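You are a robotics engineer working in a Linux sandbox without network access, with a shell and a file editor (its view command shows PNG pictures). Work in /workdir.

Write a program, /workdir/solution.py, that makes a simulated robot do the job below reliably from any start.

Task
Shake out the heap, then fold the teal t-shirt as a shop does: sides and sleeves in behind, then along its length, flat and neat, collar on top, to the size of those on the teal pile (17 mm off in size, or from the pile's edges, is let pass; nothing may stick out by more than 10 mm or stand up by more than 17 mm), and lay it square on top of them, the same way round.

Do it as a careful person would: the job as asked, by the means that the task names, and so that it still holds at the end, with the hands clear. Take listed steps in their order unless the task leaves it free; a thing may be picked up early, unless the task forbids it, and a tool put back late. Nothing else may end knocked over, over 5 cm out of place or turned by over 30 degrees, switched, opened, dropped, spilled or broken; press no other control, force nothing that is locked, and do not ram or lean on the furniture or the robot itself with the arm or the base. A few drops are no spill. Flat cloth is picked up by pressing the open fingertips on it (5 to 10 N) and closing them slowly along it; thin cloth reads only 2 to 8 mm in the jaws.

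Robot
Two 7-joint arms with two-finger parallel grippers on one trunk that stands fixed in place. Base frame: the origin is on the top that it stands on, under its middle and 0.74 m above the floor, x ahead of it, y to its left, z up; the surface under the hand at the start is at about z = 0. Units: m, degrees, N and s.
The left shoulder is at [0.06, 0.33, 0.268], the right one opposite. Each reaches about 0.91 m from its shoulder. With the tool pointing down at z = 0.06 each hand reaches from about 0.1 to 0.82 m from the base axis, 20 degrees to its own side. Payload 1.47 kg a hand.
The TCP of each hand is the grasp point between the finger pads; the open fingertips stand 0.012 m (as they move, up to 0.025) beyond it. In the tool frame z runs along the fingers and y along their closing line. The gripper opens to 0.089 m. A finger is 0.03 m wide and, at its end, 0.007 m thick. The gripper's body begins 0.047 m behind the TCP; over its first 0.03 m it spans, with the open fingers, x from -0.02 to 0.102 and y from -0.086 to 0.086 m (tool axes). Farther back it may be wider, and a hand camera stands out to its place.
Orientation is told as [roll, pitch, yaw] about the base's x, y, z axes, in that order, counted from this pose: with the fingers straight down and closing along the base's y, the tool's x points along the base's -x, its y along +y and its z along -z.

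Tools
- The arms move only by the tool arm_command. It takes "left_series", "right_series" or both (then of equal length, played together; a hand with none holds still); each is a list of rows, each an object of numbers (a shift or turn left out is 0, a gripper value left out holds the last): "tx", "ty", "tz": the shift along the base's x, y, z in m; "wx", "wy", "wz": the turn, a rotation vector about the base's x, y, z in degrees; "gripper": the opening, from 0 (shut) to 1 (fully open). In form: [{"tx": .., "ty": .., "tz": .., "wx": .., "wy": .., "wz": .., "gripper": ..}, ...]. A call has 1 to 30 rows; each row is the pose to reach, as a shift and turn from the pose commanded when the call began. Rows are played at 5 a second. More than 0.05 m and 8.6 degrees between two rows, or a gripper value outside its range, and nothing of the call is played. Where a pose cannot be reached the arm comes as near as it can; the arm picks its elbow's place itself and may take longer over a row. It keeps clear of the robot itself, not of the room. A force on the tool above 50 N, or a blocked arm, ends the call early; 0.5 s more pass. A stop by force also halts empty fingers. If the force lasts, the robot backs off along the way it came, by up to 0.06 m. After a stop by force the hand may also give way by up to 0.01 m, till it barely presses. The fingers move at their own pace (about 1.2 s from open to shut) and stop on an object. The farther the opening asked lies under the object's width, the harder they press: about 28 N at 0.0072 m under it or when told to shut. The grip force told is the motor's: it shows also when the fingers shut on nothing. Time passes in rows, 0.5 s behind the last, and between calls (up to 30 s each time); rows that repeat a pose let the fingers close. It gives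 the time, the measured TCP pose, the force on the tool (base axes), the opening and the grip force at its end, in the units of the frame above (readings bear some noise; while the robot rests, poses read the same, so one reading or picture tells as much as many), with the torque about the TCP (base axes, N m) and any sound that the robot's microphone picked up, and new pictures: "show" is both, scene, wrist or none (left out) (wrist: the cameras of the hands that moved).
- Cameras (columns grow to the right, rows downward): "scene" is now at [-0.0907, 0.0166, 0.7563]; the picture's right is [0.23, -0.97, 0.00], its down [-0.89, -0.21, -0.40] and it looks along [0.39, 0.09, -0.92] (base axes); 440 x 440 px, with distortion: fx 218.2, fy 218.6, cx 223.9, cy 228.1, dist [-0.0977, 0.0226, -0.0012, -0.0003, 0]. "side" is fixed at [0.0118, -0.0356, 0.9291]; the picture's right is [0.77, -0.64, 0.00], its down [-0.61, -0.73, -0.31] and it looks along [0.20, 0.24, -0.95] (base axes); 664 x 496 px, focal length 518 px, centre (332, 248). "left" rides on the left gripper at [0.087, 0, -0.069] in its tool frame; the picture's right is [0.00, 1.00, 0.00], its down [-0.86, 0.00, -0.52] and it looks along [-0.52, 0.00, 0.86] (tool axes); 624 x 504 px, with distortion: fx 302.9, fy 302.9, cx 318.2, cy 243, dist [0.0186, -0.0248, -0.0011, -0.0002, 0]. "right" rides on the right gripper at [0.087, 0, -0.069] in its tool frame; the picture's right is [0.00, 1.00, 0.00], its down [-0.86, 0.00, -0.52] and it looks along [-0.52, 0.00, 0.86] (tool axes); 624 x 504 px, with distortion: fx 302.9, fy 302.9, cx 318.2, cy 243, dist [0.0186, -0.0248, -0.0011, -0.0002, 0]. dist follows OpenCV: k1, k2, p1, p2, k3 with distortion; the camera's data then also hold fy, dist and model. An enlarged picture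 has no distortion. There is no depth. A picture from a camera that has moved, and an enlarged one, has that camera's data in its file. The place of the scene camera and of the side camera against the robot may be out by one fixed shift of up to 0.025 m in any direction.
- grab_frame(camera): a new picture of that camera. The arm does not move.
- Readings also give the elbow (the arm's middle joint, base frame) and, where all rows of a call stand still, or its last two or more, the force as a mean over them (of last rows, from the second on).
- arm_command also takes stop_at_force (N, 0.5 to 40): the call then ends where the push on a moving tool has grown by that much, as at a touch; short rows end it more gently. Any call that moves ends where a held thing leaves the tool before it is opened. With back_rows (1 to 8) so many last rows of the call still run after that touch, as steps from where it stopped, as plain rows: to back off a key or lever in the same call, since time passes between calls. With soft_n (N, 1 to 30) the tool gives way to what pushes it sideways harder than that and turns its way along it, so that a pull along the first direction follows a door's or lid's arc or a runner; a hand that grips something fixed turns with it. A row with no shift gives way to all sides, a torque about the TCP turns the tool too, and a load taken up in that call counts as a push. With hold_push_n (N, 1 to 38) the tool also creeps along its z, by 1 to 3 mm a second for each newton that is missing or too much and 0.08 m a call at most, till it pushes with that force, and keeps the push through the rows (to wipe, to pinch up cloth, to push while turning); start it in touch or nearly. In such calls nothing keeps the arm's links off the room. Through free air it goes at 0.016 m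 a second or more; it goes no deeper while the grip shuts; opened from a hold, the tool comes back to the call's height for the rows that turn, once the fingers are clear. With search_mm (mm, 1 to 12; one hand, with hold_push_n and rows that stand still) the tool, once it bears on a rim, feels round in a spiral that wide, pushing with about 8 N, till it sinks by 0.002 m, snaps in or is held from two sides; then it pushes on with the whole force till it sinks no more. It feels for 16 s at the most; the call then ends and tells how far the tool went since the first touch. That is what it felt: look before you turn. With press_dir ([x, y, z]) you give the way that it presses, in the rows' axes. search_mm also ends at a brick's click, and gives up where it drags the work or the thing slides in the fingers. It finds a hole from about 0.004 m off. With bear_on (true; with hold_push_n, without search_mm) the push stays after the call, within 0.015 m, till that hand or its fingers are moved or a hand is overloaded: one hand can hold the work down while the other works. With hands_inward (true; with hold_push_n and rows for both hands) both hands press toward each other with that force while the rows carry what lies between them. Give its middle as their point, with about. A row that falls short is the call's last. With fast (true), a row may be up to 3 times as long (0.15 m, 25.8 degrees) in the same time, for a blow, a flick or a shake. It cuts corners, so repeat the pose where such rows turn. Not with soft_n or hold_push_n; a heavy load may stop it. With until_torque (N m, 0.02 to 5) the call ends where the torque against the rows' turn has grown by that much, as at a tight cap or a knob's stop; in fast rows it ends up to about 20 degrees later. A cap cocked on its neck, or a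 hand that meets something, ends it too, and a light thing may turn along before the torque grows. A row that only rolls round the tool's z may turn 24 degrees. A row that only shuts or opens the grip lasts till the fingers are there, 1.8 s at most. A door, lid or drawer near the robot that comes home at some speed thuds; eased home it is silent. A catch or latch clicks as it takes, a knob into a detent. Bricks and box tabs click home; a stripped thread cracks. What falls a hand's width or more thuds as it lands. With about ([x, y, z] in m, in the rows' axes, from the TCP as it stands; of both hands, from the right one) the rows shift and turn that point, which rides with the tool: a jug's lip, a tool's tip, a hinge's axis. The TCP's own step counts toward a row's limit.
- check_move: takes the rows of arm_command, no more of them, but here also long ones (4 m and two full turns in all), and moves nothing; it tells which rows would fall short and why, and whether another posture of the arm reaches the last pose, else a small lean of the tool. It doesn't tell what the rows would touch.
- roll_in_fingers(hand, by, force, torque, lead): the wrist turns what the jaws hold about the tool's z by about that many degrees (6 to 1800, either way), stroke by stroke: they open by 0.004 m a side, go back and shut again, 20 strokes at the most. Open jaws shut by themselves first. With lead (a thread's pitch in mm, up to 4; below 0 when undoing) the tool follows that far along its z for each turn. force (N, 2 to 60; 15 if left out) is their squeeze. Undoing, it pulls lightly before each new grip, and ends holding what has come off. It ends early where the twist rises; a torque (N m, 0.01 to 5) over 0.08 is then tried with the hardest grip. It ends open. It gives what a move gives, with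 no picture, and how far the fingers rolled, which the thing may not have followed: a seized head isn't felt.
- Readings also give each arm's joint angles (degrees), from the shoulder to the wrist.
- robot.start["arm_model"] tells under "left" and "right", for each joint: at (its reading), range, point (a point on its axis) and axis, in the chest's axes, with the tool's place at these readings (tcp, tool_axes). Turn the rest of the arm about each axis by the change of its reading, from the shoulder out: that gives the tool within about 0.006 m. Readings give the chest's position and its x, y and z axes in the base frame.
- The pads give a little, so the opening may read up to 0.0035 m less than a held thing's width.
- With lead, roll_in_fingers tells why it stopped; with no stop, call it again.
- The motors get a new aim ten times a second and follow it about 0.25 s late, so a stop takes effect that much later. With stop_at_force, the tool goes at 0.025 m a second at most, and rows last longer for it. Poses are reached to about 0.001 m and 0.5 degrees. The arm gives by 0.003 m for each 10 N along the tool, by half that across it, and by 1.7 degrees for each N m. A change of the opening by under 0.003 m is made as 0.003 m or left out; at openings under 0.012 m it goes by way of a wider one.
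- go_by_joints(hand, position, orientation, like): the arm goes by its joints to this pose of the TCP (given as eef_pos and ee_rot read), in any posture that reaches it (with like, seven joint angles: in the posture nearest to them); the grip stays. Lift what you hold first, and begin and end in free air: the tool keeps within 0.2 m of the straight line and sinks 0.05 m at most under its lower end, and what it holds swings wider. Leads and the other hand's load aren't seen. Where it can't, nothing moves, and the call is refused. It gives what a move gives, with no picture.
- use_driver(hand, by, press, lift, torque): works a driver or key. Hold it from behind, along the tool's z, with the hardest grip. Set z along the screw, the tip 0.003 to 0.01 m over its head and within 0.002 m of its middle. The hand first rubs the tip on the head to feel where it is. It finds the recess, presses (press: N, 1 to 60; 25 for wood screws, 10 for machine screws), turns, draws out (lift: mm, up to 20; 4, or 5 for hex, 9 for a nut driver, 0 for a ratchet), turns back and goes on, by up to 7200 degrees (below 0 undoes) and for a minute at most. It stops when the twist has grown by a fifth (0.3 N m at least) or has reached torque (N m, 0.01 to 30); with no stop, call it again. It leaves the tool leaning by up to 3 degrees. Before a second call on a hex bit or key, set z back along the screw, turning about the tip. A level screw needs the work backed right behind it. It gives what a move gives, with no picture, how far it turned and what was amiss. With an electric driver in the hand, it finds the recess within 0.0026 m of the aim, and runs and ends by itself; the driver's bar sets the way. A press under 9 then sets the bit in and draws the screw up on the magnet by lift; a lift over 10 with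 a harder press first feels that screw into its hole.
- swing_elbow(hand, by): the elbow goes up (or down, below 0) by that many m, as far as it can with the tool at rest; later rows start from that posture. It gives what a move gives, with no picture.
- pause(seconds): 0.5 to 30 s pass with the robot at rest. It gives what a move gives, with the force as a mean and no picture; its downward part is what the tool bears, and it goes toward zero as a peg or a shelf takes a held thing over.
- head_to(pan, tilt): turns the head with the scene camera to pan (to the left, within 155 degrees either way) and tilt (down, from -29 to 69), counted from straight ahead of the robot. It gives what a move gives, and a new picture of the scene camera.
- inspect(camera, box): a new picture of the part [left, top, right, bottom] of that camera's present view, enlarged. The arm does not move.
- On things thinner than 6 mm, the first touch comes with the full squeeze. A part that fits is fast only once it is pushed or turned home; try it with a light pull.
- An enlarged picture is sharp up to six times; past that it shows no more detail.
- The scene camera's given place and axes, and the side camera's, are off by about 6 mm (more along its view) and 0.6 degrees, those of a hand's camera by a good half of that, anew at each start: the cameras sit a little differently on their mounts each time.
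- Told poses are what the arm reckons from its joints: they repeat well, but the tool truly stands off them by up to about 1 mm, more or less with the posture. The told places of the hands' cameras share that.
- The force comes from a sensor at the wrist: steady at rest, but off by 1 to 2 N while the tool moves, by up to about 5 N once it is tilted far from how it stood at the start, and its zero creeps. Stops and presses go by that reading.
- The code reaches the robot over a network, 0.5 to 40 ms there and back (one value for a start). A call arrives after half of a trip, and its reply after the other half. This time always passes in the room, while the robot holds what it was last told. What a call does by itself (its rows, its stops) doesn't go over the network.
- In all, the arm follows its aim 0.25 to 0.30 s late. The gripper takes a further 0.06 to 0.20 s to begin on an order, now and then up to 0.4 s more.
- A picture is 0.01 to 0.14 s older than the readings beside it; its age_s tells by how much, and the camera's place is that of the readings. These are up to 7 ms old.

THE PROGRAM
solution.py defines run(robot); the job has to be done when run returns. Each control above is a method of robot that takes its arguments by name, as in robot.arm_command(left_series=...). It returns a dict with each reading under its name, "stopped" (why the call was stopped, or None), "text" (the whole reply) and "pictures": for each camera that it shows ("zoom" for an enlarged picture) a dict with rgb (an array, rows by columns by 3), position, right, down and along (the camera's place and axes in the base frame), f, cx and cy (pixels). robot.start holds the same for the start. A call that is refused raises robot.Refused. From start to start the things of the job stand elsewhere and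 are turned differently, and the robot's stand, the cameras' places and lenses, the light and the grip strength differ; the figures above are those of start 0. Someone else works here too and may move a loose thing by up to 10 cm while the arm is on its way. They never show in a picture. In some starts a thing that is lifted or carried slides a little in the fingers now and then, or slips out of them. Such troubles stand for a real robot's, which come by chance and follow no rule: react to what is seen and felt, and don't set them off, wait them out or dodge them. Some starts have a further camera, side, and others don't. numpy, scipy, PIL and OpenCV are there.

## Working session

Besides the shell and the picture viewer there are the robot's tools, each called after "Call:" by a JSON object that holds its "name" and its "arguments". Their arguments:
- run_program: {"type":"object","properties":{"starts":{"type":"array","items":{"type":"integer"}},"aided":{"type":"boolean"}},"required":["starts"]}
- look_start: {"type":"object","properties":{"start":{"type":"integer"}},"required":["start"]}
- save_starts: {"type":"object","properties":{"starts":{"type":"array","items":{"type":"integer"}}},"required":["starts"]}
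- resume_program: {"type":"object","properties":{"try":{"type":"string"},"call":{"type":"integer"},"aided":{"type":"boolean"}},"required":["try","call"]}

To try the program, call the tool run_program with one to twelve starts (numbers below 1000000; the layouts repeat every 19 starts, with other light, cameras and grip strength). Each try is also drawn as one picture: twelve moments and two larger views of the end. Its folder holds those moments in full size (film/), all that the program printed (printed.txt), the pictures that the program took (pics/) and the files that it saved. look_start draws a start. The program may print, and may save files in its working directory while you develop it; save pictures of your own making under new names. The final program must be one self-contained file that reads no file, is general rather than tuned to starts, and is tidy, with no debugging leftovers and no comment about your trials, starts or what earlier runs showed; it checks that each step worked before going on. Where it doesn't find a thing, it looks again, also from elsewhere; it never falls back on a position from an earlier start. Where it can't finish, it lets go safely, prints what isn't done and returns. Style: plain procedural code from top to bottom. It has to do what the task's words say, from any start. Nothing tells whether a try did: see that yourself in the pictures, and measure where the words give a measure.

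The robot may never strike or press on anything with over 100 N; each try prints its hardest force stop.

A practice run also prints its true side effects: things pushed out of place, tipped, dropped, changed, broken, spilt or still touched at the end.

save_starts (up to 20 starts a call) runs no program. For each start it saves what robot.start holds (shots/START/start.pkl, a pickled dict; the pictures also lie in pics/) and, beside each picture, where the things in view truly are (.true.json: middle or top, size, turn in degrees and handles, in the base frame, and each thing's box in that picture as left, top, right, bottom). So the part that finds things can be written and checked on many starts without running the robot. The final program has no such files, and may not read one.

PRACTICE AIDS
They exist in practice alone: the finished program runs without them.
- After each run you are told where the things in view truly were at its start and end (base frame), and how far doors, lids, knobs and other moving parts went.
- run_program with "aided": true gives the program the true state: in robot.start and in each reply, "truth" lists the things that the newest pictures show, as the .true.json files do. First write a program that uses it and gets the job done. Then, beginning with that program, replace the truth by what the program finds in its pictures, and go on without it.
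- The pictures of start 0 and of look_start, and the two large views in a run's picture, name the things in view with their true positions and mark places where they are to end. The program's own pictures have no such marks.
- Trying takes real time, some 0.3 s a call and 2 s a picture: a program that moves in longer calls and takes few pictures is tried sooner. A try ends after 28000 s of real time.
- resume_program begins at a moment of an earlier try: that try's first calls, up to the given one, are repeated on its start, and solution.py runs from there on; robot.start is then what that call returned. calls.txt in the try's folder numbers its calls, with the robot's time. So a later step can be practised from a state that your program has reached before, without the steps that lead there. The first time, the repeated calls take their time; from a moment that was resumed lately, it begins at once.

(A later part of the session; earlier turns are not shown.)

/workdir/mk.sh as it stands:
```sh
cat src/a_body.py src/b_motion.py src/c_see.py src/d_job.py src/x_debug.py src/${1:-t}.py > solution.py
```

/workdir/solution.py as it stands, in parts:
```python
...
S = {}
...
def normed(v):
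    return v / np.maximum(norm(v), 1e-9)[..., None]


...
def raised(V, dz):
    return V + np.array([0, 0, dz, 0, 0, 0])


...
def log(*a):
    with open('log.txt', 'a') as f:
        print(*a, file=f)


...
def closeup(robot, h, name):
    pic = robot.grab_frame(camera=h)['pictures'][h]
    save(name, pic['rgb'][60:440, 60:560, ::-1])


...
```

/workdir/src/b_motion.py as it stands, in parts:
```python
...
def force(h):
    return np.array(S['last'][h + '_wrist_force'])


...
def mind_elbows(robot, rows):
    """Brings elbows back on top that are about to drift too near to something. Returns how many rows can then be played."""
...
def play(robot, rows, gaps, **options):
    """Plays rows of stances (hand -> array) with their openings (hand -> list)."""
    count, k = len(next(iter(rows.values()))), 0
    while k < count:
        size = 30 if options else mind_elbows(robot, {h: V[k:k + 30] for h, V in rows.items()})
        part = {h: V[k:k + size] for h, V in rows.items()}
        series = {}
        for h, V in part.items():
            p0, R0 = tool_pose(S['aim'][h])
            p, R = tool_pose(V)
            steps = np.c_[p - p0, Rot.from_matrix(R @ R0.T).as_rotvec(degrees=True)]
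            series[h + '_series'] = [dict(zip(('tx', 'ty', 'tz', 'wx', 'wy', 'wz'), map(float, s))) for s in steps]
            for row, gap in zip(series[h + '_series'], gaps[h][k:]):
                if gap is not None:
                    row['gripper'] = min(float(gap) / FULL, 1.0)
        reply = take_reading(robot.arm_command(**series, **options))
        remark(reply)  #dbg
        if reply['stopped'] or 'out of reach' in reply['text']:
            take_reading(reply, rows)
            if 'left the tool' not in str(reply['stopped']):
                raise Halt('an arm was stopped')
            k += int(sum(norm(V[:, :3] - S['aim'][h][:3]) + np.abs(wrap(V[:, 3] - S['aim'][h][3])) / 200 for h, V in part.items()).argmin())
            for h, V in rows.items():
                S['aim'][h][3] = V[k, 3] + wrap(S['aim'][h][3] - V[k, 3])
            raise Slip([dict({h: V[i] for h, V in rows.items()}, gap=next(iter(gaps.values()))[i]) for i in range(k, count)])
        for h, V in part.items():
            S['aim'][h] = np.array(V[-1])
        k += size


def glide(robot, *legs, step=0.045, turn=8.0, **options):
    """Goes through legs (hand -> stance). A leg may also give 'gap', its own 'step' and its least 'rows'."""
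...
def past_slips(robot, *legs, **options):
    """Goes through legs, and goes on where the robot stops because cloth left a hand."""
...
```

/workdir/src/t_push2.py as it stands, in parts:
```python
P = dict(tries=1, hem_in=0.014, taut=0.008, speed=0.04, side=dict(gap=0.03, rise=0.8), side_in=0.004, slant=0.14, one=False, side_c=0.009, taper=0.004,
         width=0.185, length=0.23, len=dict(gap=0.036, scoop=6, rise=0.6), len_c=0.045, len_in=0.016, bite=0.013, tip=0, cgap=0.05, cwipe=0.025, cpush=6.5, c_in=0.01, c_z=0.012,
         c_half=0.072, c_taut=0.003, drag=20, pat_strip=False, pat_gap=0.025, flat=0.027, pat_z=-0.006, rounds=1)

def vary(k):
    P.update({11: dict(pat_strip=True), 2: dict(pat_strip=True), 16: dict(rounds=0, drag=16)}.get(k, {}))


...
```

```bash
cd /workdir && sed -n 420,800p src/d_job.py
```

```text
        for order in (HANDS, HANDS[::-1]):
            if best is None or bound + 0.016 > best[0]:
                legs = setting_down(line, u, order, half)
                room = room_along(legs)
                if best is None or bound + room > best[0]:
                    room = min(room, reach_ends([(line + half * u, -u), (line - half * u, u)], [order[::-1]])[0], 0.016)
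                    best = (bound + room, legs, u, order, room) if best is None or bound + room > best[0] else best
    _, legs, u, order, room = best
    log('change hands: room', round(room, 3), order, {h: np.round(V, 2).tolist() for h, V in legs[-1].items()}, S['last']['time'])  #dbg
    glide(robot, *legs[1:])
    tips = [S['aim'][h][:2] for h in order]
    past_slips(robot, dict(S['aim'], gap=0.025, rows=3), {h: raised(V, 0.06) for h, V in S['aim'].items()})
    S['shirt'], S['seen'] = np.vstack([ring(p, r) for p, r in zip(tips + [np.mean(tips, 0)], (0.04, 0.04, 0.17))]), None
    _, o = see_shirt(robot, 'turned')
    ends = [end_of(o, o[np.argmax(o @ (side * u) - norm(o - tip))], middle(o)) for tip, side in zip(tips, (1, -1))]
    if not pinch_ends(robot, ends, [order[::-1]], 0.0):
        raise Spoilt('the sleeves are out of reach')


def spread(robot):
    """Holds the shirt up by its sleeves, shakes it and lays it face down."""
    take_heap(robot)
    for attempt in range(3):
        half, cams = hold_up(robot)
        if front_shows(robot) == (S['sign'] < 0) or attempt == 2:
            break
        change_hands(robot)
    centre, e = S['place']
    cams = [cam + wrap(angle(S['sign'] * e) - angle(shaking_place()[1])) for cam in cams]
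    glide(robot, *holding([(centre + s * e, height) for s, height in BY_SLEEVES], S['sign'] * e, half, cams), step=0.049)
    tell('laid')  #dbg
    grip(robot, HANDS, 0.03)
    S['shirt'], S['seen'], S['e'] = footprint(centre + 0.04 * e, e) + np.outer(FOOTPRINT[:, 1] * (FOOTPRINT[:, 0] > 0) * 0.2, left_of(e)), None, e


def lay_by_hem(robot):
    """Lifts the shirt by the corners of its hem, so that the collar falls open, and lays it out."""
    pic, o = see_shirt(robot, 'first')
    sign = S['sign']
    across = sign * left_of(S['e'])
    corners = [o[(o @ (side * 0.8 * across - S['e'])).argmax()] for side in (1, -1)]
    across = normed(corners[0] - corners[1])
    inward = -sign * left_of(across)
    log('hem', round(norm(corners[0] - corners[1]), 3), np.round(corners, 3).tolist(), 'area', round(area(o), 4))  #dbg
    if abs(norm(corners[0] - corners[1]) - BODY_WIDTH) > 0.05:
        raise Spoilt('the hem does not lie open')
    spots = [corner + P['hem_in'] * inward - side * 0.02 * across for corner, side in zip(corners, (1, -1))]
    room, ways = share_out([np.array([[*q, 0.002, angle(across), 0, 0]]) for q in spots], orders=[HANDS], spins=[(0.0, 15.0, -15.0)] * 2)
    log('hem room', round(room, 3), {h: np.round(V[0], 3).tolist() for h, V in ways.items()})  #dbg
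    if room < 0:
        raise Spoilt('the hem is out of reach')
    pinch(robot, {h: V[0] for h, V in ways.items()}, {h: inward for h in HANDS}, 0.026, push=5.5)
    centre, e = S['place']
    half = norm(spots[0] - spots[1]) / 2
    cams = [S['aim'][h][3] + wrap(angle(e) - angle(inward)) for h in HANDS]
    glide(robot, {h: raised(V, 0.03) for h, V in S['aim'].items()},
          *holding([(centre + s * e, z) for s, z in BY_HEM], sign * e, half + P['taut'], cams, P['speed']), step=0.049)
    tell('laid')  #dbg
    clear = {h: V - np.r_[0.015 * e, 0, 0, 0, 0] for h, V in S['aim'].items()}
    glide(robot, dict(S['aim'], gap=0.02, rows=3), dict(clear, rows=2), {h: raised(V, 0.05) for h, V in clear.items()})
    S['shirt'], S['seen'], S['e'] = footprint(centre, e), None, e


# ---------------------------------------------------------------- folding
def arc(fold, count, rise, scoop, tip):
    """Stances that take an edge over. The fingers lean toward the way they go at first, and trail at the end."""
    p, q, along, z = fold
    k = np.linspace(0, 1, count)[:, None]
    u, r = normed(q - p), norm(q - p) / 2
    return np.c_[p + u * r * (1 - np.cos(np.pi * k)), 0.001 + (z - 0.001) * k + rise * r * np.sin(np.pi * k),
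                 np.full(count, angle(along)), u * (scoop - (scoop + tip) * k)]


def turn_over(robot, folds, gap=0.03, push=7.0, rise=0.45, scoop=0.0, tip=0.0, wipe=0.025, spins=NO_SPINS):
    """Takes one or two edges over, each (from, to, the edge's direction, height to let go at). Tells whether there was room."""
    ways = [arc(fold, 5, rise, scoop, tip) for fold in folds]
    room, ways = share_out([np.vstack([V, V[-1] + np.r_[wipe * normed(V[-1, :2] - V[0, :2]), 0, 0, 0, 0]]) for V in ways], spins=spins)
    log('turn over: room', round(room, 3), {h: (np.round(V[0], 3).tolist(), np.round(V[-1], 3).tolist()) for h, V in ways.items()})  #dbg
    if room < 0.002 * len(folds):
        return False
    onward = {h: normed(q - p) for h, (p, q, _, _) in zip(ways, folds)}
    pinch(robot, {h: V[0] for h, V in ways.items()}, onward, gap, push)
    count = int(max(norm(q - p) for p, q, _, _ in folds) / 0.02) + 4
    rows = {h: np.c_[arc(fold, count, rise, 0, 0)[:, :3], np.linspace(V[0, 3:], V[-1, 3:], count)] for fold, (h, V) in zip(folds, ways.items())}
    legs = [{h: V[i] for h, V in rows.items()} for i in range(1, count)]
    past_slips(robot, *legs)
    tell('over', list(ways))  #dbg
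    end = {h: raised(V[-1], 0.01 * np.sin(np.radians(tip))) for h, V in rows.items()}
    wiped = {h: V + np.r_[wipe * onward[h], 0, 0, 0, 0] for h, V in end.items()}
    glide(robot, dict(end, gap=0.02, rows=3), dict(wiped, rows=2), {h: raised(V, 0.05) for h, V in wiped.items()})
    return True


def fold_side(robot, o, m, e, out, line):
    """Folds all that lies farther out than a line along the body onto the back."""
    def over(s, t, z, onward=0.0):
        crease = line + P['side_c'] - P['taper'] * (s < 0.1)
        return m + s * e + t * out, m + (s + onward) * e + (2 * crease - t) * out, e, z
    for attempt in range(4):
        s, t = (o - m) @ e, (o - m) @ out
        log('side', round(line, 3), np.round([extent(o, m + k * e, out) - line for k in (0.02, 0.07, 0.13, 0.2, 0.26, 0.32, 0.36)], 3), round(t.max() - line, 3))  #dbg
        if t.max() < line + 0.035:
            return o
        k = np.argmax(t - 0.3 * np.abs(s - 0.32) * (attempt == 0))
        near = norm(o - o[k]) < 0.02
        sleeve = s[near].mean(), t[near].mean() - P['side_in']
        corner = 0.02 - extent(o, m + (t[s < 0.05].max() - 0.025) * out, -e)
        both = [over(*sleeve, 0.012), over(corner, extent(o, m + corner * e, out) - 0.006, 0.008)]
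        if attempt or P['one'] or not turn_over(robot, both, spins=CORNER_SPINS, **P['side']):
            if not turn_over(robot, [over(*sleeve, 0.012, P['slant'] * 2 * (sleeve[1] - line) * (attempt == 0))], **P['side']):
                raise Spoilt('a side is out of reach')
        _, o = see_shirt(robot, 'side', z=0.004)
    raise Spoilt('a side stays out')


def fold_sides(robot):
    pic, o = see_shirt(robot, 'open')
    m, e, width = body_frame(o, S['e'])
    d = left_of(e)
    lengths = [extent(o, m + side * 0.09 * d, e) for side in (1, -1)]
    sleeves = [((o - m) @ (side * d)).max() for side in (1, -1)]
    log('open', round(angle(e)), np.round(m, 3), 'width', round(width, 3), 'lengths', np.round(lengths, 3), round(((o - m) @ e).max(), 3), 'sleeves', np.round(sleeves, 3), 'area', round(area(o), 4))  #dbg
    if abs(width - BODY_WIDTH) > 0.025 or min(lengths) < SHOULDER_LENGTH - 0.05:
        raise Spoilt('the shirt does not lie open')
    if sum(map(area, printed(pic, o, 0.003))) > 0.002:
        raise Spoilt('the shirt lies face up')
    target = P['width']
    o = fold_side(robot, o, m, e, d, target / 2)
    folded = np.mean([extent(o, m + s * e, d) for s in (0.12, 0.17, 0.22, 0.3, 0.35)])
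    o = fold_side(robot, o, m, e, -d, target - np.clip(folded, target / 2 - 0.015, target / 2 + 0.015))
    if P['pat_strip']:
        pat(robot, np.array([m + s * e + t * d for s, k in ((0.25, 1), (0.3, -1), (0.35, 1)) for t in (-0.04 * k, 0.04 * k)]), 0.004, angle(e))
    S['e'] = e


def fold_length(robot):
    _, o = see_shirt(robot, 'strip', z=0.004)
    e = unit(straightest(o, angle(S['e']), 15, both=False))
    d = left_of(e)
    c = middle(o)
    c = c + np.mean([extent(o, c + s * e, d) - extent(o, c + s * e, -d) for s in (-0.15, -0.05, 0.05, 0.14)]) / 2 * d
    widths = [extent(o, c + s * e, d) + extent(o, c + s * e, -d) for s in (-0.17, -0.08, 0.0, 0.08, 0.15)]
    top = ((o - c) @ e).max()
    log('strip widths', np.round(widths, 3), 'length', round(top + extent(o, c, -e, 0.07), 3))  #dbg
    if np.abs(np.array(widths) - S['pile']['width']).max() > 0.06 or top + extent(o, c, -e, 0.07) < BODY_LENGTH - 0.06:
        raise Spoilt('the sides are not folded in evenly')
    line = top - P['length']
    def over(t):
        s = 0.004 - extent(o, c + t * d, -e, 0.015)
        return c + s * e + t * d, c + (2 * line - s - P['len_c']) * e + t * d, d, 0.016
    hem = c - (extent(o, c, -e, 0.07) - 0.025) * e
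    corners = [over(side * (extent(o, hem, side * d) - P['len_in'])) for side in (1, -1)]
    if not turn_over(robot, corners, **P['len']):
        raise Spoilt('the hem is out of reach')
    S['shirt'], S['e'] = widened(o[(o - c) @ e > line], 0.02), e
    flatten(robot, middle(S['shirt']), angle(e), 0.0, 0.005, 'packet', P['rounds'])


# ---------------------------------------------------------------- onto the pile
def packet(o, e):
    """Middle of the fold, direction to the collar, length and width of the folded shirt."""
    e = unit(straightest(o, angle(e), 25))
    d, c = left_of(e), middle(o)
    c = c - (extent(o, c, -e, 0.06) - 0.04) * e
    sides = extent(o, c, d, 0.025), extent(o, c, -d, 0.025)
    fold = c - 0.04 * e + (sides[0] - sides[1]) / 2 * d
    return fold, e, ((o - fold) @ e).max(), np.ptp(o @ d)


# Share of the way to the pile and height as the folded shirt is lifted; way along the pile and height as it is laid; both in its own lengths.
LIFT = np.array([(0, 0), (0, 0.2), (0.02, 0.6), (0.12, 0.95), (0.33, 1.22), (0.66, 1.3)])
LAY = np.array([(1.0, 1.15), (1, 1), (0.8, 0.8), (0.62, 0.6), (0.45, 0.42), (0.3, 0.27), (0.15, 0.12), (0, 0), (-0.11, 0.01)])


def carrying_way(fold, e, length, centre, up, rough=False):
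    """The room and both hands' stances for lifting the folded shirt by its fold and laying it, collar first, on a pile."""
    start = np.r_[fold + P['c_in'] * e, 0.001, angle(e), 0, 0]
    end = np.r_[centre - (length / 2 - P['bite']) * up, S['pile']['top'] + P['c_z'], angle(e) + wrap(angle(-up) - angle(e)), 0, 0]
    options = []
    for tip in (0, 15, 30) if up[0] < 0 else (0,):
        lay = end + np.c_[LAY[:, :1] * (length - 0.01) * up, LAY[:, 1] * (length - 0.015), np.zeros(len(LAY)),
                          np.maximum(tip, np.clip(1.15 - 1.3 * LAY[:, :1], 0, 1) * P['tip']) * up]
        lift = start + LIFT[:, :1] * (lay[0] - start)
        lift[:, 2] = start[2] + LIFT[:, 1] * length
        way = np.vstack([lift, lay])[[0, 3, 6, 10, 14] if rough else slice(None)]
        half = P['c_half'] + P['c_taut'] * (way[:, 2:3] > 0.01)
        ways = [way + np.c_[side * S['sign'] * half * unit(way[:, 3] + 90), np.tile([0, 90.0, 0, 0], (len(way), 1))] for side in (1, -1)]
        room, ways = share_out(ways, keep=12 if rough else 30, orders=[HANDS], leans=STEADY_LEAN if rough else SLOW_LEAN)
        options.append((room - 1e-4 * tip, room, ways))
    return max(options, key=lambda option: option[0])[1:]


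def slide(centre, heading, goal, turn, count):
    """Places and headings of a thing that slides on an arc to a goal while it turns evenly."""
    f = np.linspace(0, 1, count)
    turn = np.asarray(turn, float)[..., None] + 1e-3
    chord = (goal - centre) @ [1, 1j]
    way = (np.exp(1j * np.radians(turn) * f) - 1) / (np.exp(1j * np.radians(turn)) - 1) * chord[..., None]
    return centre + np.stack([way.real, way.imag], -1), heading + turn * f


RIM = np.array([(a, b) for a in (-0.5, -0.25, 0, 0.25, 0.5) for b in (-0.5, -0.25, 0, 0.25, 0.5) if 0.5 in (abs(a), abs(b))])


def sliding_room(centres, headings, shirt):
    """The least room that the pile has on ways over the table, beside the folded shirt's middle."""
    up = unit(headings)[..., None, :]
    rim = centres[..., None, :] + RIM[:, :1] * S['pile']['length'] * up + RIM[:, 1:] * S['pile']['width'] * left_of(up)
    return np.minimum(obstacles(rim) + 0.02, norm(rim - shirt) - 0.15).min(-1)


# Where the open fingers push the pile, along and across it: astride a corner, or on an edge.
# With the shirt on top they keep off the corners of its thick end.
SIDES = ((1, 0), (-1, 0), (0, 1), (0, -1), (1, 1), (1, -1), (-1, 1), (-1, -1))
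LADEN_SIDES = SIDES[:6]


def steering(side, start, goal, turn):
    """For pushes at one side: their direction and the fingers' place on the pile, and how far (degrees) they are from slipping."""
    (centre, heading), corner = start, all(side)
    n = -normed(np.array(side, float))
    spot = np.array(side) * [S['pile']['length'] / 2, S['pile']['width'] / 2] + corner * FULL / 2 * n
    course = unit(angle(goal - centre) - heading - turn / 2)
    skew = np.abs(wrap(angle(course) - angle(n)))
    lever = dot(left_of(spot + corner * FULL / 2 * n), course) - 0.0064 * np.radians(turn) / (norm(goal - centre) + 1e-6)
    margin = np.minimum((35 if corner else 20) - skew, 500 * ((0.03 if corner else 0.06) - np.abs(lever)))
    return n, spot + np.clip(lever, -0.035, 0.035)[..., None] * left_of(n) * (not corner), margin


def pushing_way(sides, start, goal, turn):
    """The room, the hand and its stances for pushing the pile to a goal by its lowest shirt."""
    centres, headings = slide(*start, goal, turn, 9)
    options = [(-1.0, -1.0, None, None)]
    for side in sides:
        n, spot, margin = steering(side, start, goal, turn)
        u = unit(headings + angle(n))
        for h, lean, cam in itertools.product(HANDS, (15.0, 25.0), (180.0, 0.0)) if margin > -6 else ():
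            c, s = unit(lean)
            tips = centres + spot[0] * unit(headings) + spot[1] * unit(headings + 90) - (0.03 * c - 0.0125 * s) * u
            V = np.c_[tips, np.full(len(u), 0.003 - 0.0125 * c), headings, lean * u]
            V[:, 3] += stance(h, tips[0], 0, angle(u[0]) + cam)[3] - headings[0]
            V = np.vstack([V[0] - np.r_[0.03 * u[0], 0, 0, 0, 0], V])
            room = min(slack(h, with_hover(V)).min(), off_clutter(V[:, :2]).min() - 0.04)
            room = min(room, 0.002 * margin + 0.007)
            options.append((min(room, ENOUGH) + 3e-4 * min(margin, 15) - 2e-4 * lean + 2e-5 * cam, room, h, V))
    return max(options, key=lambda option: option[0])[1:]


def landing(fold, e, length):
    """The nearest place, and the turn, at which both hands can lay the shirt on the pile, and from which it can be pushed back."""
    start = centre, heading = S['pile']['centre'], angle(S['pile']['up'])
    best = carrying_way(fold, e, length, centre, unit(heading))[0] + 0.012, centre, 0.0
    if best[0] > 0.016:
        return best[1:]
    places = grid(centre, 0.4, 0.02).reshape(-1, 2)
    places = places[(on_table(places) > 0.11) & (np.max([norm(places - base) for base in BASE.values()], 0) < 0.8)]
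    turns = np.arange(-70.0, 71.0, 10.0)
    places, turns = np.repeat(places, len(turns), 0), np.tile(turns, len(places))
    rooms = sliding_room(*slide(centre, heading, places, turns, 7), fold + length / 2 * e)
    free = (rooms.min(1) > min(rooms[0, 0] - 0.003, 0.015)) & (rooms[:, -1] > 0.015)
    reach = np.array([norm(places + k * length / 2 * unit(heading + turns) - base) for k in (1, -1) for base in BASE.values()])
    free &= (reach.max(0) < 0.82) & (reach.min(0) > 0.17)
    back = np.max([steering(side, (places, heading + turns), centre, -turns)[2] for side in LADEN_SIDES], 0)
    efforts = 0.06 * norm(places - centre) + 1e-4 * np.abs(turns) - 3e-4 * np.minimum(back, 8)
    for k in np.flatnonzero(free & (back > 0))[np.argsort(efforts[free & (back > 0)])]:
        if 0.02 - efforts[k] < best[0]:
            break
        room = min(pushing_way(SIDES, start, places[k], turns[k])[0], pushing_way(LADEN_SIDES, (places[k], heading + turns[k]), centre, -turns[k])[0])
        if room > 0.004:
            score = min(carrying_way(fold, e, length, places[k], unit(heading + turns[k]), True)[0], room + 0.008, 0.02) - efforts[k]
            best = max(best, (score, places[k], turns[k]), key=lambda option: option[0])
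    return best[1:]


def push_pile(robot, sides, goal, turn):
    """Pushes the pile to a goal with the open fingers, and looks where it has come to lie."""
    room, h, way = pushing_way(sides, (S['pile']['centre'], angle(S['pile']['up'])), goal, turn)
    log('push', h, round(room, 3), np.round(goal, 3), round(turn))  #dbg
    if room < -0.005:
        raise Halt('the pile cannot be pushed there')
    log('   ', np.round(way[1], 3).tolist(), [round(float(steering(side, (S['pile']['centre'], angle(S['pile']['up'])), goal, turn)[2])) for side in sides])  #dbg
    travel(robot, {h: raised(way[0], 0.1), OTHER[h]: resting(OTHER[h])}, FULL)
    past_slips(robot, {h: way[0]}, *[{h: V, 'step': 0.02} for V in way[1:]])
    log('   F', force(h))  #dbg
    clear = way[-1] - np.r_[0.015 * normed(way[-1, 4:]), 0, 0, 0, 0]
    past_slips(robot, {h: clear}, {h: raised(clear, 0.1)})
    S['pile'].update(centre=goal, up=unit(angle(S['pile']['up']) + turn))


def carry(robot):
    """Lifts the folded shirt by its fold and lays it on the pile, collar first, which turns it face up."""
    _, o = see_shirt(robot, 'packet', z=0.012)
    fold, e, length, width = packet(o, S['e'])
    log('packet', round(length, 3), round(width, 3), 'fill', round(area(o) / length / width, 3), round(angle(e), 1))  #dbg
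    if abs(length - S['pile']['length']) > 0.05 or abs(width - S['pile']['width']) > 0.06:
        raise Spoilt('the folded shirt is not of the pile\'s size')
    S['pile'] = find_pile(robot, [S['pile']['centre']], on_table(ROOM) > 0.08)
    goal, turn = landing(fold, e, length)
    log('landing', np.round(goal, 3), turn, S['last']['time'])  #dbg
    if norm(goal - S['pile']['centre']) > 0 or turn:
        S.setdefault('home', dict(S['pile']))
        push_pile(robot, SIDES, goal, turn)
        S['pile'] = find_pile(robot, [goal], on_table(ROOM) > 0.08)
    up = S['pile']['up']
    room, ways = carrying_way(fold, e, length, S['pile']['centre'], up)
    log('carry', round(room, 3), {h: (np.round(V[0], 3).tolist(), np.round(V[-1], 3).tolist()) for h, V in ways.items()})  #dbg
    legs = [dict(zip(ways, pair)) for pair in zip(*ways.values())]
    pinch(robot, legs[0], {h: e for h in HANDS}, P['cgap'], push=P['cpush'], least=0.003)
    glide(robot, *legs[1:-len(LAY)], step=0.035, turn=7.0)
    closeup(robot, 'left', 'hang')  #dbg
    past_slips(robot, *legs[-len(LAY):-1], step=0.03)
    tell('down')  #dbg
    closeup(robot, 'right', 'down')  #dbg
    past_slips(robot, dict(legs[-2], gap=0.03, rows=4), dict(legs[-1], rows=3), {h: raised(V, HOVER) for h, V in legs[-1].items()})
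    S['packet'] = length, width


def put_back(robot):
    if 'home' in S:
        push_pile(robot, LADEN_SIDES, S['home']['centre'], wrap(angle(S['home']['up']) - angle(S['pile']['up'])))
        relief(robot, S['pile']['centre'], S['pile']['top'], S['pile']['top'] + 0.07, 'patted')


def pat(robot, points, z, along):
    """Presses the cloth down at these places."""
    options = []
    for h in HANDS:
        best = [[x[0] for x in postures(h, np.array([[p[0], p[1], z, along, 0, 0]]), 1, (0.0,), STEADY_LEAN)] for p in points.mean(0, keepdims=True)]
        V = np.tile(best[0][0][0], (len(points), 1))
        V[:, :2] = points
        options.append((min(slack(h, V).min(), ENOUGH) - best[0][2], h, V))
    _, h, spots = max(options, key=lambda option: option[0])
    legs = []
    for V in spots:
        legs += [{h: raised(V, 0.06)}, {h: raised(V, 0.02)}, {h: V, 'rows': 2}, {h: raised(V, 0.06)}]
    travel(robot, {h: raised(legs[0][h], 0.02)}, P['pat_gap'])
    S['seen'] = None
    past_slips(robot, *legs[1:])


def flatten(robot, centre, along, floor, z, name, rounds):
    """Pats down what stands up of the folded shirt."""
    for attempt in range(rounds + 1):
        pics, G, H = relief(robot, centre, floor, floor + 0.07, name)
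        found = patches(sample(pics[0], tealness(pics[0]), G, floor + 0.015) > 0.06, G)
        H = blur(H, 5) * ~grown(~filled(found[0], G), 25)
        spots = []
        while H.max() > floor + P['flat'] and len(spots) < 9:
            spots.append(G[np.unravel_index(H.argmax(), H.shape)])
            H[norm(G - spots[-1]) < 0.04] = 0
        if not spots or attempt == rounds:
            return
        pat(robot, np.array(spots), z, along)


def neaten(robot):
    pile = S['pile']
    flatten(robot, pile['centre'], angle(pile['up']), pile['top'], pile['top'] + P['pat_z'], 'piled', 2)


def work(robot):
    S.update(aim={}, model=robot.start['arm_model'], chest=robot.start['chest position'], edges=[], seen=None, drift=dict.fromkeys(HANDS, 0.0))
    take_reading(robot.start, HANDS)
    survey(robot)
    S['place'] = work_place()
    steps = [spread, lay_by_hem, fold_sides, fold_length, carry, neaten, put_back]
    k = failures = 0
    while k < len(steps) and failures < P['tries']:
        try:
            log('==', steps[k].__name__, S['last']['time'])  #dbg
            steps[k](robot)
            k += 1
        except (Halt, Spoilt) as why:
            log('!!', type(why).__name__, str(why)[:80])  #dbg
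            failures += 1
            S['seen'] = None
            if isinstance(why, Halt):
                let_go(robot)
            else:
                k = 0
    travel(robot, {h: resting(h) for h in HANDS}, FULL)
```

```bash
cd /workdir && ls runs/028_start16 runs/028_start16/film; grep -h ">>" runs/028_start{5,16,17,18}/log.txt | cut -c1-500; tail -n 8 runs/028_start16/calls.txt | cut -c1-400; cat runs/028_start16/printed.txt | tail -n 20 | cut -c1-400
```

```text
runs/028_start16:
calls.txt
film
film.png
log.txt
m01_search.png
m02_rpile.png
pics
printed.txt
solution.py

runs/028_start16/film:
00_0s.png
01_1s.png
02_1s.png
03_3s.png
04_8s.png
05_8s.png
06_15s.png
07_15s.png
08_20s.png
09_28s.png
10_28s.png
11_28s.png
   >> 29.2 stopped in row 15 (left hand): the force on the tool passed its limit at 50 N (the readings are from after the stop); the commanded pose is now the measured one [([0.0471, 0.3311, 0.5649], [0.074, 0.549, 0.024]), ([-0.0088, -0.3248, 0.5581], [0.4256, -0.3496, 0.2245])]
   >> 28.3 stopped in row 18 (left hand): the force on the tool passed its limit at 50 N (the readings are from after the stop); the commanded pose is now the measured one [([0.0419, 0.357, 0.564], [0.1402, 0.5525, 0.0233]), ([-0.011, -0.3261, 0.5569], [0.425, -0.349, 0.2253])]
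   >> 35.6 stopped in row 20 (left hand): the force on the tool passed its limit at 50 N (the readings are from after the stop); the commanded pose is now the measured one [([0.088, 0.329, 0.5639], [0.2503, 0.486, 0.0235]), ([-0.0089, -0.3289, 0.5581], [0.4256, -0.3496, 0.2251])]
   >> 31.0 stopped in row 16 (left hand): the force on the tool passed its limit at 50 N (the readings are from after the stop); the commanded pose is now the measured one [([0.0291, 0.3371, 0.5641], [0.1213, 0.5487, 0.0274]), ([-0.009, -0.324, 0.5569], [0.4253, -0.3491, 0.2253])]
8 16.7 s grab_frame
9 18.1 s arm_command
10 18.1 s grab_frame
11 19.6 s grab_frame
12 19.7 s grab_frame
13 19.7 s grab_frame
14 24.2 s arm_command
15 28.3 s arm_command
```

View /workdir/runs/028_start16/film.png

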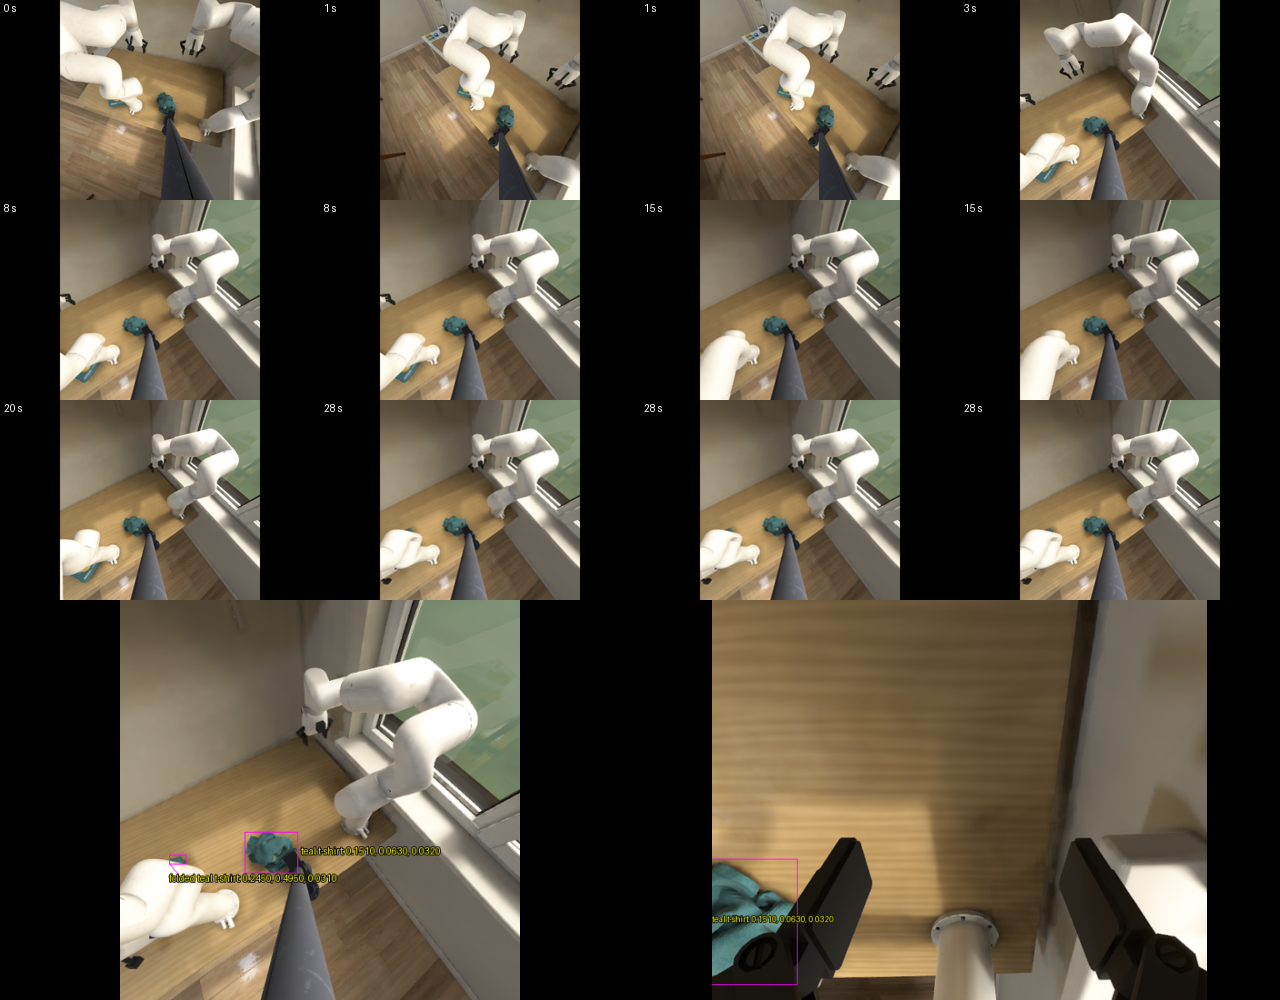

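```bash
cd /workdir && cat /tmp/e5.py; cat dev/fake.py
```

```text
import numpy as np, pickle, sys, time
g={}; exec(open('/workdir/solution.py').read(),g); globals().update(g); g['log']=lambda *a:0
np.set_printoptions(precision=3,suppress=True)
EA=[(unit(a),o,w) for a,o,w in ((0.,.72,'back'),(180.,.08,False),(-90.,.46,'end'))]
EB=[(unit(a),o,w) for a,o,w in ((45,1.05,'end'),(135,.41,'back'),(-135,.35,'end'),(-45,.4,False))]
PILES={0:((.129,.545),-15),3:((.089,.508),-5),9:((.147,.539),19),10:((.14,.526),-6),11:((.098,.528),-27),12:((.135,.53),0),14:((.134,.551),-4),15:((.132,.504),6),16:((.104,.534),31),5:((.044,.517),0),6:((.094,.557),-8),13:((.097,.555),16),
 1:((.264,-.012),154),2:((.222,-.096),149),4:((.273,-.025),145),7:((.219,-.092),155),8:((.258,-.039),120)}
def setup(k):
    c,a=PILES[k]; A=c[1]>.3
    S['edges']=EA if A else EB; S['sign']=-1 if A else 1
    S['pile']=dict(centre=np.array(c),up=unit(float(a)),length=.229,width=.189,top=.04)
    S['clutter']=norm(ROOM-[.28,.79])-.08 if A else np.ones(ROOM.shape[:2])
    return (np.array([.41,0]),unit(180.)) if A else (np.array([.49,.272]),unit(-10.))
if __name__=='__main__':
  for k in map(int,sys.argv[1:]):
    fold,e=setup(k); t=time.time(); c,a=S['pile']['centre'],angle(S['pile']['up'])
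    goal,turn=landing(fold,e,.228)
    r0=carrying_way(fold,e,.228,c,unit(a))[0]; r=carrying_way(fold,e,.228,goal,unit(a+turn))[0]
    f=pushing_way(SIDES,(c,a),goal,turn); b=pushing_way(LADEN_SIDES,(goal,a+turn),c,-turn)
    print(k,'home room %.3f'%r0,goal,turn,'carry %.3f'%r,'fwd %.3f %s'%f[:2],None if f[2] is None else f[2][1],'back %.3f %s'%b[:2],'margins',[round(float(steering(s,(c,a),goal,turn)[2])) for s in SIDES],max((round(float(steering(s,(goal,a+turn),c,-turn)[2])),s) for s in LADEN_SIDES),'%.1fs'%(time.time()-t))
"""Stand-in robot with a flat painted world: catches Python errors and shows the planned room for each step."""
import pickle, json, glob, numpy as np, os, sys, cv2, time
from scipy.spatial.transform import Rotation as Rot
sys.path.insert(0,'/workdir/dev'); import geo
DOWN=np.diag([-1.,1,-1]); CELL=0.002; O=np.array([-0.5,-0.7]); N=900
W=np.stack(np.meshgrid(O[0]+CELL*np.arange(N),O[1]+CELL*np.arange(N)),-1)
def poly(P): return cv2.fillPoly(np.zeros((N,N),'u1'),[np.round((np.array(P)-O)/CELL).astype('i4')],1)>0
NOISE=cv2.GaussianBlur(np.random.RandomState(0).randn(N,N).astype('f4'),(0,0),0.8)*0.1+1
PILE=cv2.imread('/workdir/runs/017_start12/m02_rpile.png')[:,:321,::-1]
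class Fake:
    class Refused(Exception): pass
    def __init__(s,k,g):
        s.g=g; s.start=pickle.load(open(f'/workdir/shots/{k}/start.pkl','rb')); s.r=dict(s.start); s.t=0; s.lines=[]; s.calls=0
        for f in glob.glob(f'/workdir/shots/{k}/pics/*.true.json'):
            d=json.load(open(f)); d=d if isinstance(d,list) else d['things']
            for t in d:
                if t['name']=='teal t-shirt': s.tee=t
                if t['name'].startswith('folded') and t['centre'][2]>.02: s.pile=t
        if not hasattr(s,'pile'): s.pile=dict(centre=[0.12,0.52],yaw=-100)
        a,b=np.array(s.tee['own_corners'])[2:,:2]; s.line(a,b,0.02); s.ontop=None
    def line(s,a,b,x=0):
        u=(b-a)/np.linalg.norm(b-a); d=np.array([-u[1],u[0]]); a=a-x*u; b=b+x*u; m=(a+b)/2
        s.mask=poly([a+.02*d,m+.08*d,b+.02*d,b-.02*d,m-.08*d,a-.02*d])
    def shirt(s,m,e,flap):
        d=np.array([-e[1],e[0]])
        H=[(0,.16),(.26,.162),(.25,.215 if flap else .195),(.33,.25 if flap else .205)]+([] if flap else [(.387,.13),(.432,.05),(.415,0.01)])
        s.mask=poly([m+a*e+b*d for a,b in H]+[m+a*e-b*d for a,b in H[::-1]])
        s.lines=[(m+.228*e+k*.05*d,m+.287*e+k*.16*d) for k in(1,-1)] if flap else []
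    def fold(s,p,q):
        u=(q-p)/np.linalg.norm(q-p); c=(p+q)/2; t=(W-c)@u
        M=((W-2*t[...,None]*u-O)/CELL).astype('f4')
        s.mask=(t>0)&(s.mask|(cv2.remap(s.mask.astype('u1'),M[...,0],M[...,1],cv2.INTER_NEAREST)>0))
    def rep(s):
        s.calls+=1; s.r=dict(s.r,time=round(s.t,1),text='',stopped=None)
        for h in('left','right'):
            V=s.g['stance_of'](h,*s.pose(h)); s.r[h+'_elbow']=s.g['limbs'](h,V)[0][11]
        return s.r
    def pose(s,h): return np.array(s.r[h+'_eef_pos']),Rot.from_euler('xyz',s.r[h+'_ee_rot'],degrees=True).as_matrix()@DOWN
    def arm_command(s,fast=False,**kw):
        s.r=dict(s.r); g=s.g; path={}
        for h in('left','right'):
            rows=kw.get(h+'_series'); p,R0=s.pose(h)
            if not rows: path[h]=g['stance_of'](h,p,R0)[None]; continue
            assert len(rows)<=30
            a=np.array([[r.get(k,0) for k in('tx','ty','tz','wx','wy','wz')] for r in rows]); b=np.vstack([np.zeros(6),a]); m=3 if fast else 1
            assert np.linalg.norm(np.diff(b[:,:3],axis=0),axis=1).max()<=0.05*m,('step',np.linalg.norm(np.diff(b[:,:3],axis=0),axis=1).max())
            R=Rot.from_rotvec(b[:,3:],degrees=True); assert np.degrees((R[1:]*R[:-1].inv()).magnitude()).max()<=8.6*m,'turn'
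            path[h]=np.array([g['stance_of'](h,p+a[i,:3],R[i+1].as_matrix()@R0) for i in range(len(a))])
            q=np.array(s.r[h+'_joint angles'])
            for i in range(len(a)):
                for _ in range(3): q=q+g['joint_step'](h,q,p+a[i,:3],R[i+1].as_matrix()@R0)
            s.r[h+'_joint angles']=list(q)
            s.r[h+'_eef_pos']=list(p+a[-1,:3])
            s.r[h+'_ee_rot']=list((R[-1]*Rot.from_euler('xyz',s.r[h+'_ee_rot'],degrees=True)).as_euler('xyz',degrees=True))
            for r in rows:
                if 'gripper' in r: s.r[h+'_finger_gap']=max(r['gripper']*.089,.0035 if s.ontop is None else .005)
            n=len(rows)
        room=[g['slack'](h,path[h]).min() for h in path]+[g['apart'](*(g['limbs'](h,path[h])[0] for h in path)).min()]
        if min(room)<0.003: g['log']('      ROOM',np.round(room,3),s.t,[f.name for f in __import__('traceback').extract_stack()[-7:-2]])
        v=np.subtract(s.r['left_eef_pos'],s.r['right_eef_pos']); T=max(np.linalg.norm(v)-.45,0)*100*(s.r['left_finger_gap']<.01)*(s.r['right_finger_gap']<.01)
        for h,k in(('left',-1),('right',1)):
            s.r[h+'_wrist_force']=k*T*v/np.linalg.norm(v)+[0,0,max(0,(.032 if s.ontop and s.r[h+'_finger_gap']>.08 else .005)-path[h][-1,2])*1800]
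        if s.r['left_finger_gap']<.01 or s.r['right_finger_gap']<.01: s.held={h:path[h][-1] for h in path if s.r[h+'_finger_gap']<.01}
        s.t+=n*.2+.5
        return s.rep()
    def go_by_joints(s,hand,position,orientation,like=None):
        s.r=dict(s.r); s.r[hand+'_eef_pos']=position; s.r[hand+'_ee_rot']=orientation; s.r[hand+'_joint angles']=like; s.t+=3; return s.rep()
    def swing_elbow(s,hand,by):
        s.r=dict(s.r); q=np.array(s.r[hand+'_joint angles']); q[2]*=0.25
        for _ in range(30): q[[0,1,3,4,5,6]]+=s.g['joint_step'](hand,q,*s.pose(hand),[0,1,3,4,5,6])
        s.r[hand+'_joint angles']=list(q); s.t+=1.2; return s.rep()
    def grab_frame(s,camera):
        g=s.g; p,R=s.pose(camera); A=g['CAMERA_AXES']@R.T; eye=p+R@g['CAMERA']
        v,u=np.indices((504,624)); ray=((u-318)/303)[...,None]*A[0]+((v-243)/303)[...,None]*A[1]+A[2]
        def at(z): return eye[:2]+ray[...,:2]*((z-eye[2])/np.minimum(ray[...,2],-1e-3))[...,None]
        def look(im,z): M=((at(z)-O)/CELL).astype('f4'); return cv2.remap(im.astype('f4'),M[...,0],M[...,1],cv2.INTER_LINEAR)
        tex=np.where(s.mask[...,None],[50,95,110],[160,125,85]).astype('u1')
        for a,b in s.lines: cv2.line(tex,*[tuple(map(int,np.round((x-O)/CELL))) for x in(a,b)],(35,70,80),1)
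        rgb=look(tex*NOISE[...,None],0.003)
        up=g['unit'](s.pile['yaw']+90); Q=at(.036)-s.pile['centre'][:2]; a,b=Q@up,Q@g['left_of'](up)
        pile=cv2.remap(PILE,(166-b*1050).astype('f4'),(158-a*1020).astype('f4'),cv2.INTER_LINEAR)
        rgb=np.where(((abs(a)<.11)&(abs(b)<.09))[...,None],pile,rgb)
        return dict(pictures={camera:dict(rgb=rgb.clip(0,255).astype('u1'),position=eye,right=A[0],down=A[1],along=A[2],f=303.,cx=318.,cy=243.)})
    def head_to(s,**k): return dict(s.rep(),pictures=s.start['pictures'])
def main(k,sign):
    os.makedirs('/tmp/fk%d'%k,exist_ok=True); os.chdir('/tmp/fk%d'%k); os.system('rm -f *')
    g={}; exec(compile(open('/workdir/solution.py').read(),'/workdir/solution.py','exec'),g); F=Fake(k,g); old=dict(g)
    g['vary']=lambda k:g['P'].update(v=1)
    faces=[sign<0,sign>0,sign>0]
    g['front_shows']=lambda *a:faces.pop(0)
    g['table_edges']=lambda *a:[(g['unit'](a),o,w) for a,o,w in(((0,.72,'back'),(180,.08,False),(-90,.46,'end')) if F.tee['centre'][0]<.3 else((45,1.05,'end'),(135,.41,'back'),(-135,.35,'end'),(-45,.4,False)))]
    def lay(robot):
        old['spread'](robot); e=g['S']['e']; c=sum(V[:2] for V in F.held.values())/2; F.shirt(c-.28*e,e,True); F.lines=[]
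    def see(robot,name='',**k):
        if name=='turned': F.line(*[V[:2] for V in F.held.values()],0.01)
        return old['see_shirt'](robot,name,**k)
    def drag(robot,goal,turn,top):
        old['drag_pile'](robot,goal,turn,top); F.pile=dict(centre=goal,yaw=g['angle'](g['S']['pile']['up'])-90)
    def hem(robot):
        old['lay_by_hem'](robot); e=g['S']['e']; F.shirt(sum(V[:2] for V in F.held.values())/2-.02*e,e,False)
    def turn(robot,folds,**k):
        ok=old['turn_over'](robot,folds,**k)
        if ok and F.lines: F.shirt(F.m,F.e,False)
        elif ok: F.fold(*folds[0][:2])
        return ok
    def look(robot,points,height,hands=g['HANDS']):
        if len(hands)==1:
            (V,)=F.held.values(); c=g['middle'](points); F.line(V[:2],V[:2]+(c-V[:2])*1.08)
        return old['look_from_above'](robot,points,height,hands)
    def carry(robot):
        F.ontop=True; old['carry'](robot); F.mask[:]=False
    g.update(lay_by_hem=hem,spread=lay,see_shirt=see,drag_pile=drag,turn_over=turn,look_from_above=look,carry=carry)
    t=time.process_time(); g['run'](F); print(open('log.txt').read(),'calls',F.calls,'cpu',time.process_time()-t)
if __name__=='__main__': main(int(sys.argv[1]),int(sys.argv[2]))
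```

```bash
cd /workdir && python3 - <<'E'
import re
s=open('src/b_motion.py').read()
s=s.replace("size = 30 if options else mind_elbows(","size = 30 if 'fast' in options else mind_elbows(")
open('src/b_motion.py','w').write(s)
s=open('src/d_job.py').read()
s=s.replace("np.full(len(u), 0.003 - 0.0125 * c)","np.full(len(u), P['skim'] - 0.0125 * c)")
s=s.replace("""    past_slips(robot, {h: way[0]}, *[{h: V, 'step': 0.02} for V in way[1:]])
    log('   F', force(h))  #dbg
    clear = way[-1] - np.r_[0.015 * normed(way[-1, 4:]), 0, 0, 0, 0]
""","""    glide(robot, {h: raised(way[0], 0.03)})
    try:
        past_slips(robot, *[{h: V, 'step': 0.02} for V in way], **P['guard'])
    except Halt:
        closeup(robot, h, 'stop')  #dbg
    log('   F', force(h), S['last'][h + '_ft_torque'], np.round(S['aim'][h], 4), S['last']['time'])  #dbg
    clear = S['aim'][h] - np.r_[0.015 * normed(way[-1, 4:]), 0, 0, 0, 0]
""")
open('src/d_job.py','w').write(s)
s=open('src/t_push2.py').read()
s=s.replace("rounds=1)","rounds=1, skim=0.006, guard=dict(stop_at_force=10.0))")
s=s.replace("P.update({11: dict(pat_strip=True), 2: dict(pat_strip=True), 16: dict(rounds=0, drag=16)}.get(k, {}))","P.update({17: dict(skim=0.003), 18: dict(guard={})}.get(k, {}))")
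open('src/t_push2.py','w').write(s)
E
sh mk.sh t_push2 && python3 -c "exec(open('solution.py').read())" && echo ok
```

```text
ok
```

Call:
{"name": "run_program", "arguments": {"starts": [5,16,17,18], "aided": true}}

```text
start 5: the program ran to its end; ended at 60 s after 40 calls; force stops 0; side effects: none; picture: runs/029_start5/film.png
truly, at the start (base frame, m): teal t-shirt middle [0.169, 0.057, 0.032], its own corners (two of the hem, then the upper outer ends) [[0.165, 0.136, 0.001], [0.174, 0.064, 0.001], [0.071, 0.008, 0.001], [0.246, 0.112, 0.001]], the middle of its top edge [0.147, -0.027, 0.005], 20% lying open
truly, at the end (base frame, m): teal t-shirt middle [0.169, 0.057, 0.032], its own corners (two of the hem, then the upper outer ends) [[0.165, 0.136, 0.001], [0.174, 0.064, 0.001], [0.071, 0.008, 0.001], [0.246, 0.112, 0.001]], the middle of its top edge [0.147, -0.027, 0.005], 20% lying open; folded teal t-shirt middle [0.048, 0.517, 0.031], turned -93.0 degrees; folded teal t-shirt middle [0.054, 0.516, 0.01], turned -94.0 degrees

start 16: the program ran to its end; ended at 57 s after 40 calls; force stops 0; side effects: none; picture: runs/029_start16/film.png
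truly, at the start (base frame, m): teal t-shirt middle [0.151, 0.063, 0.032], its own corners (two of the hem, then the upper outer ends) [[0.155, -0.016, 0.001], [0.146, 0.056, 0.001], [0.249, 0.112, 0.001], [0.074, 0.008, 0.001]], the middle of its top edge [0.173, 0.147, 0.005], 20% lying open; folded teal t-shirt middle [0.104, 0.534, 0.031], turned -59.0 degrees
truly, at the end (base frame, m): teal t-shirt middle [0.151, 0.063, 0.032], its own corners (two of the hem, then the upper outer ends) [[0.155, -0.016, 0.001], [0.146, 0.056, 0.001], [0.249, 0.112, 0.001], [0.074, 0.008, 0.001]], the middle of its top edge [0.173, 0.147, 0.005], 20% lying open; folded teal t-shirt middle [0.127, 0.536, 0.031], turned -63.0 degrees; folded teal t-shirt middle [0.131, 0.536, 0.01], turned -66.0 degrees; duster middle [0.281, 0.764, 0.018], its own corners [[0.375, 0.816, 0.005], [0.372, 0.729, 0.01], [0.19, 0.757, 0.001], [0.243, 0.85, 0.001]], 25% lying open

start 17: the program ran to its end; ended at 67 s after 45 calls; force stops 0; side effects: tee pile was pushed out of place; picture: runs/029_start17/film.png
truly, at the start (base frame, m): teal t-shirt middle [0.151, 0.063, 0.032], its own corners (two of the hem, then the upper outer ends) [[0.155, -0.016, 0.001], [0.146, 0.056, 0.001], [0.249, 0.112, 0.001], [0.074, 0.008, 0.001]], the middle of its top edge [0.173, 0.147, 0.005], 20% lying open
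truly, at the end (base frame, m): teal t-shirt middle [0.151, 0.063, 0.032], its own corners (two of the hem, then the upper outer ends) [[0.155, -0.016, 0.001], [0.146, 0.056, 0.001], [0.249, 0.112, 0.001], [0.074, 0.008, 0.001]], the middle of its top edge [0.173, 0.147, 0.005], 20% lying open; folded teal t-shirt middle [0.271, 0.487, 0.031], turned -94.0 degrees; folded teal t-shirt middle [0.271, 0.485, 0.01], turned -96.0 degrees; duster middle [0.281, 0.764, 0.018], its own corners [[0.375, 0.816, 0.005], [0.372, 0.729, 0.01], [0.19, 0.757, 0.001], [0.243, 0.85, 0.001]], 25% lying open

start 18: the program ran to its end; ended at 62 s after 40 calls; force stops 0; side effects: none; picture: runs/029_start18/film.png
truly, at the start (base frame, m): teal t-shirt middle [0.169, 0.057, 0.032], its own corners (two of the hem, then the upper outer ends) [[0.165, 0.136, 0.001], [0.174, 0.064, 0.001], [0.071, 0.008, 0.001], [0.246, 0.112, 0.001]], the middle of its top edge [0.147, -0.027, 0.005], 20% lying open
truly, at the end (base frame, m): teal t-shirt middle [0.169, 0.057, 0.032], its own corners (two of the hem, then the upper outer ends) [[0.165, 0.136, 0.001], [0.174, 0.064, 0.001], [0.071, 0.008, 0.001], [0.246, 0.112, 0.001]], the middle of its top edge [0.147, -0.027, 0.005], 20% lying open; folded teal t-shirt middle [0.118, 0.525, 0.031], turned -118.0 degrees; folded teal t-shirt middle [0.12, 0.531, 0.01], turned -121.0 degrees; duster middle [0.281, 0.764, 0.018], its own corners [[0.374, 0.816, 0.005], [0.371, 0.729, 0.01], [0.189, 0.758, 0.001], [0.242, 0.85, 0.001]], 25% lying open
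```

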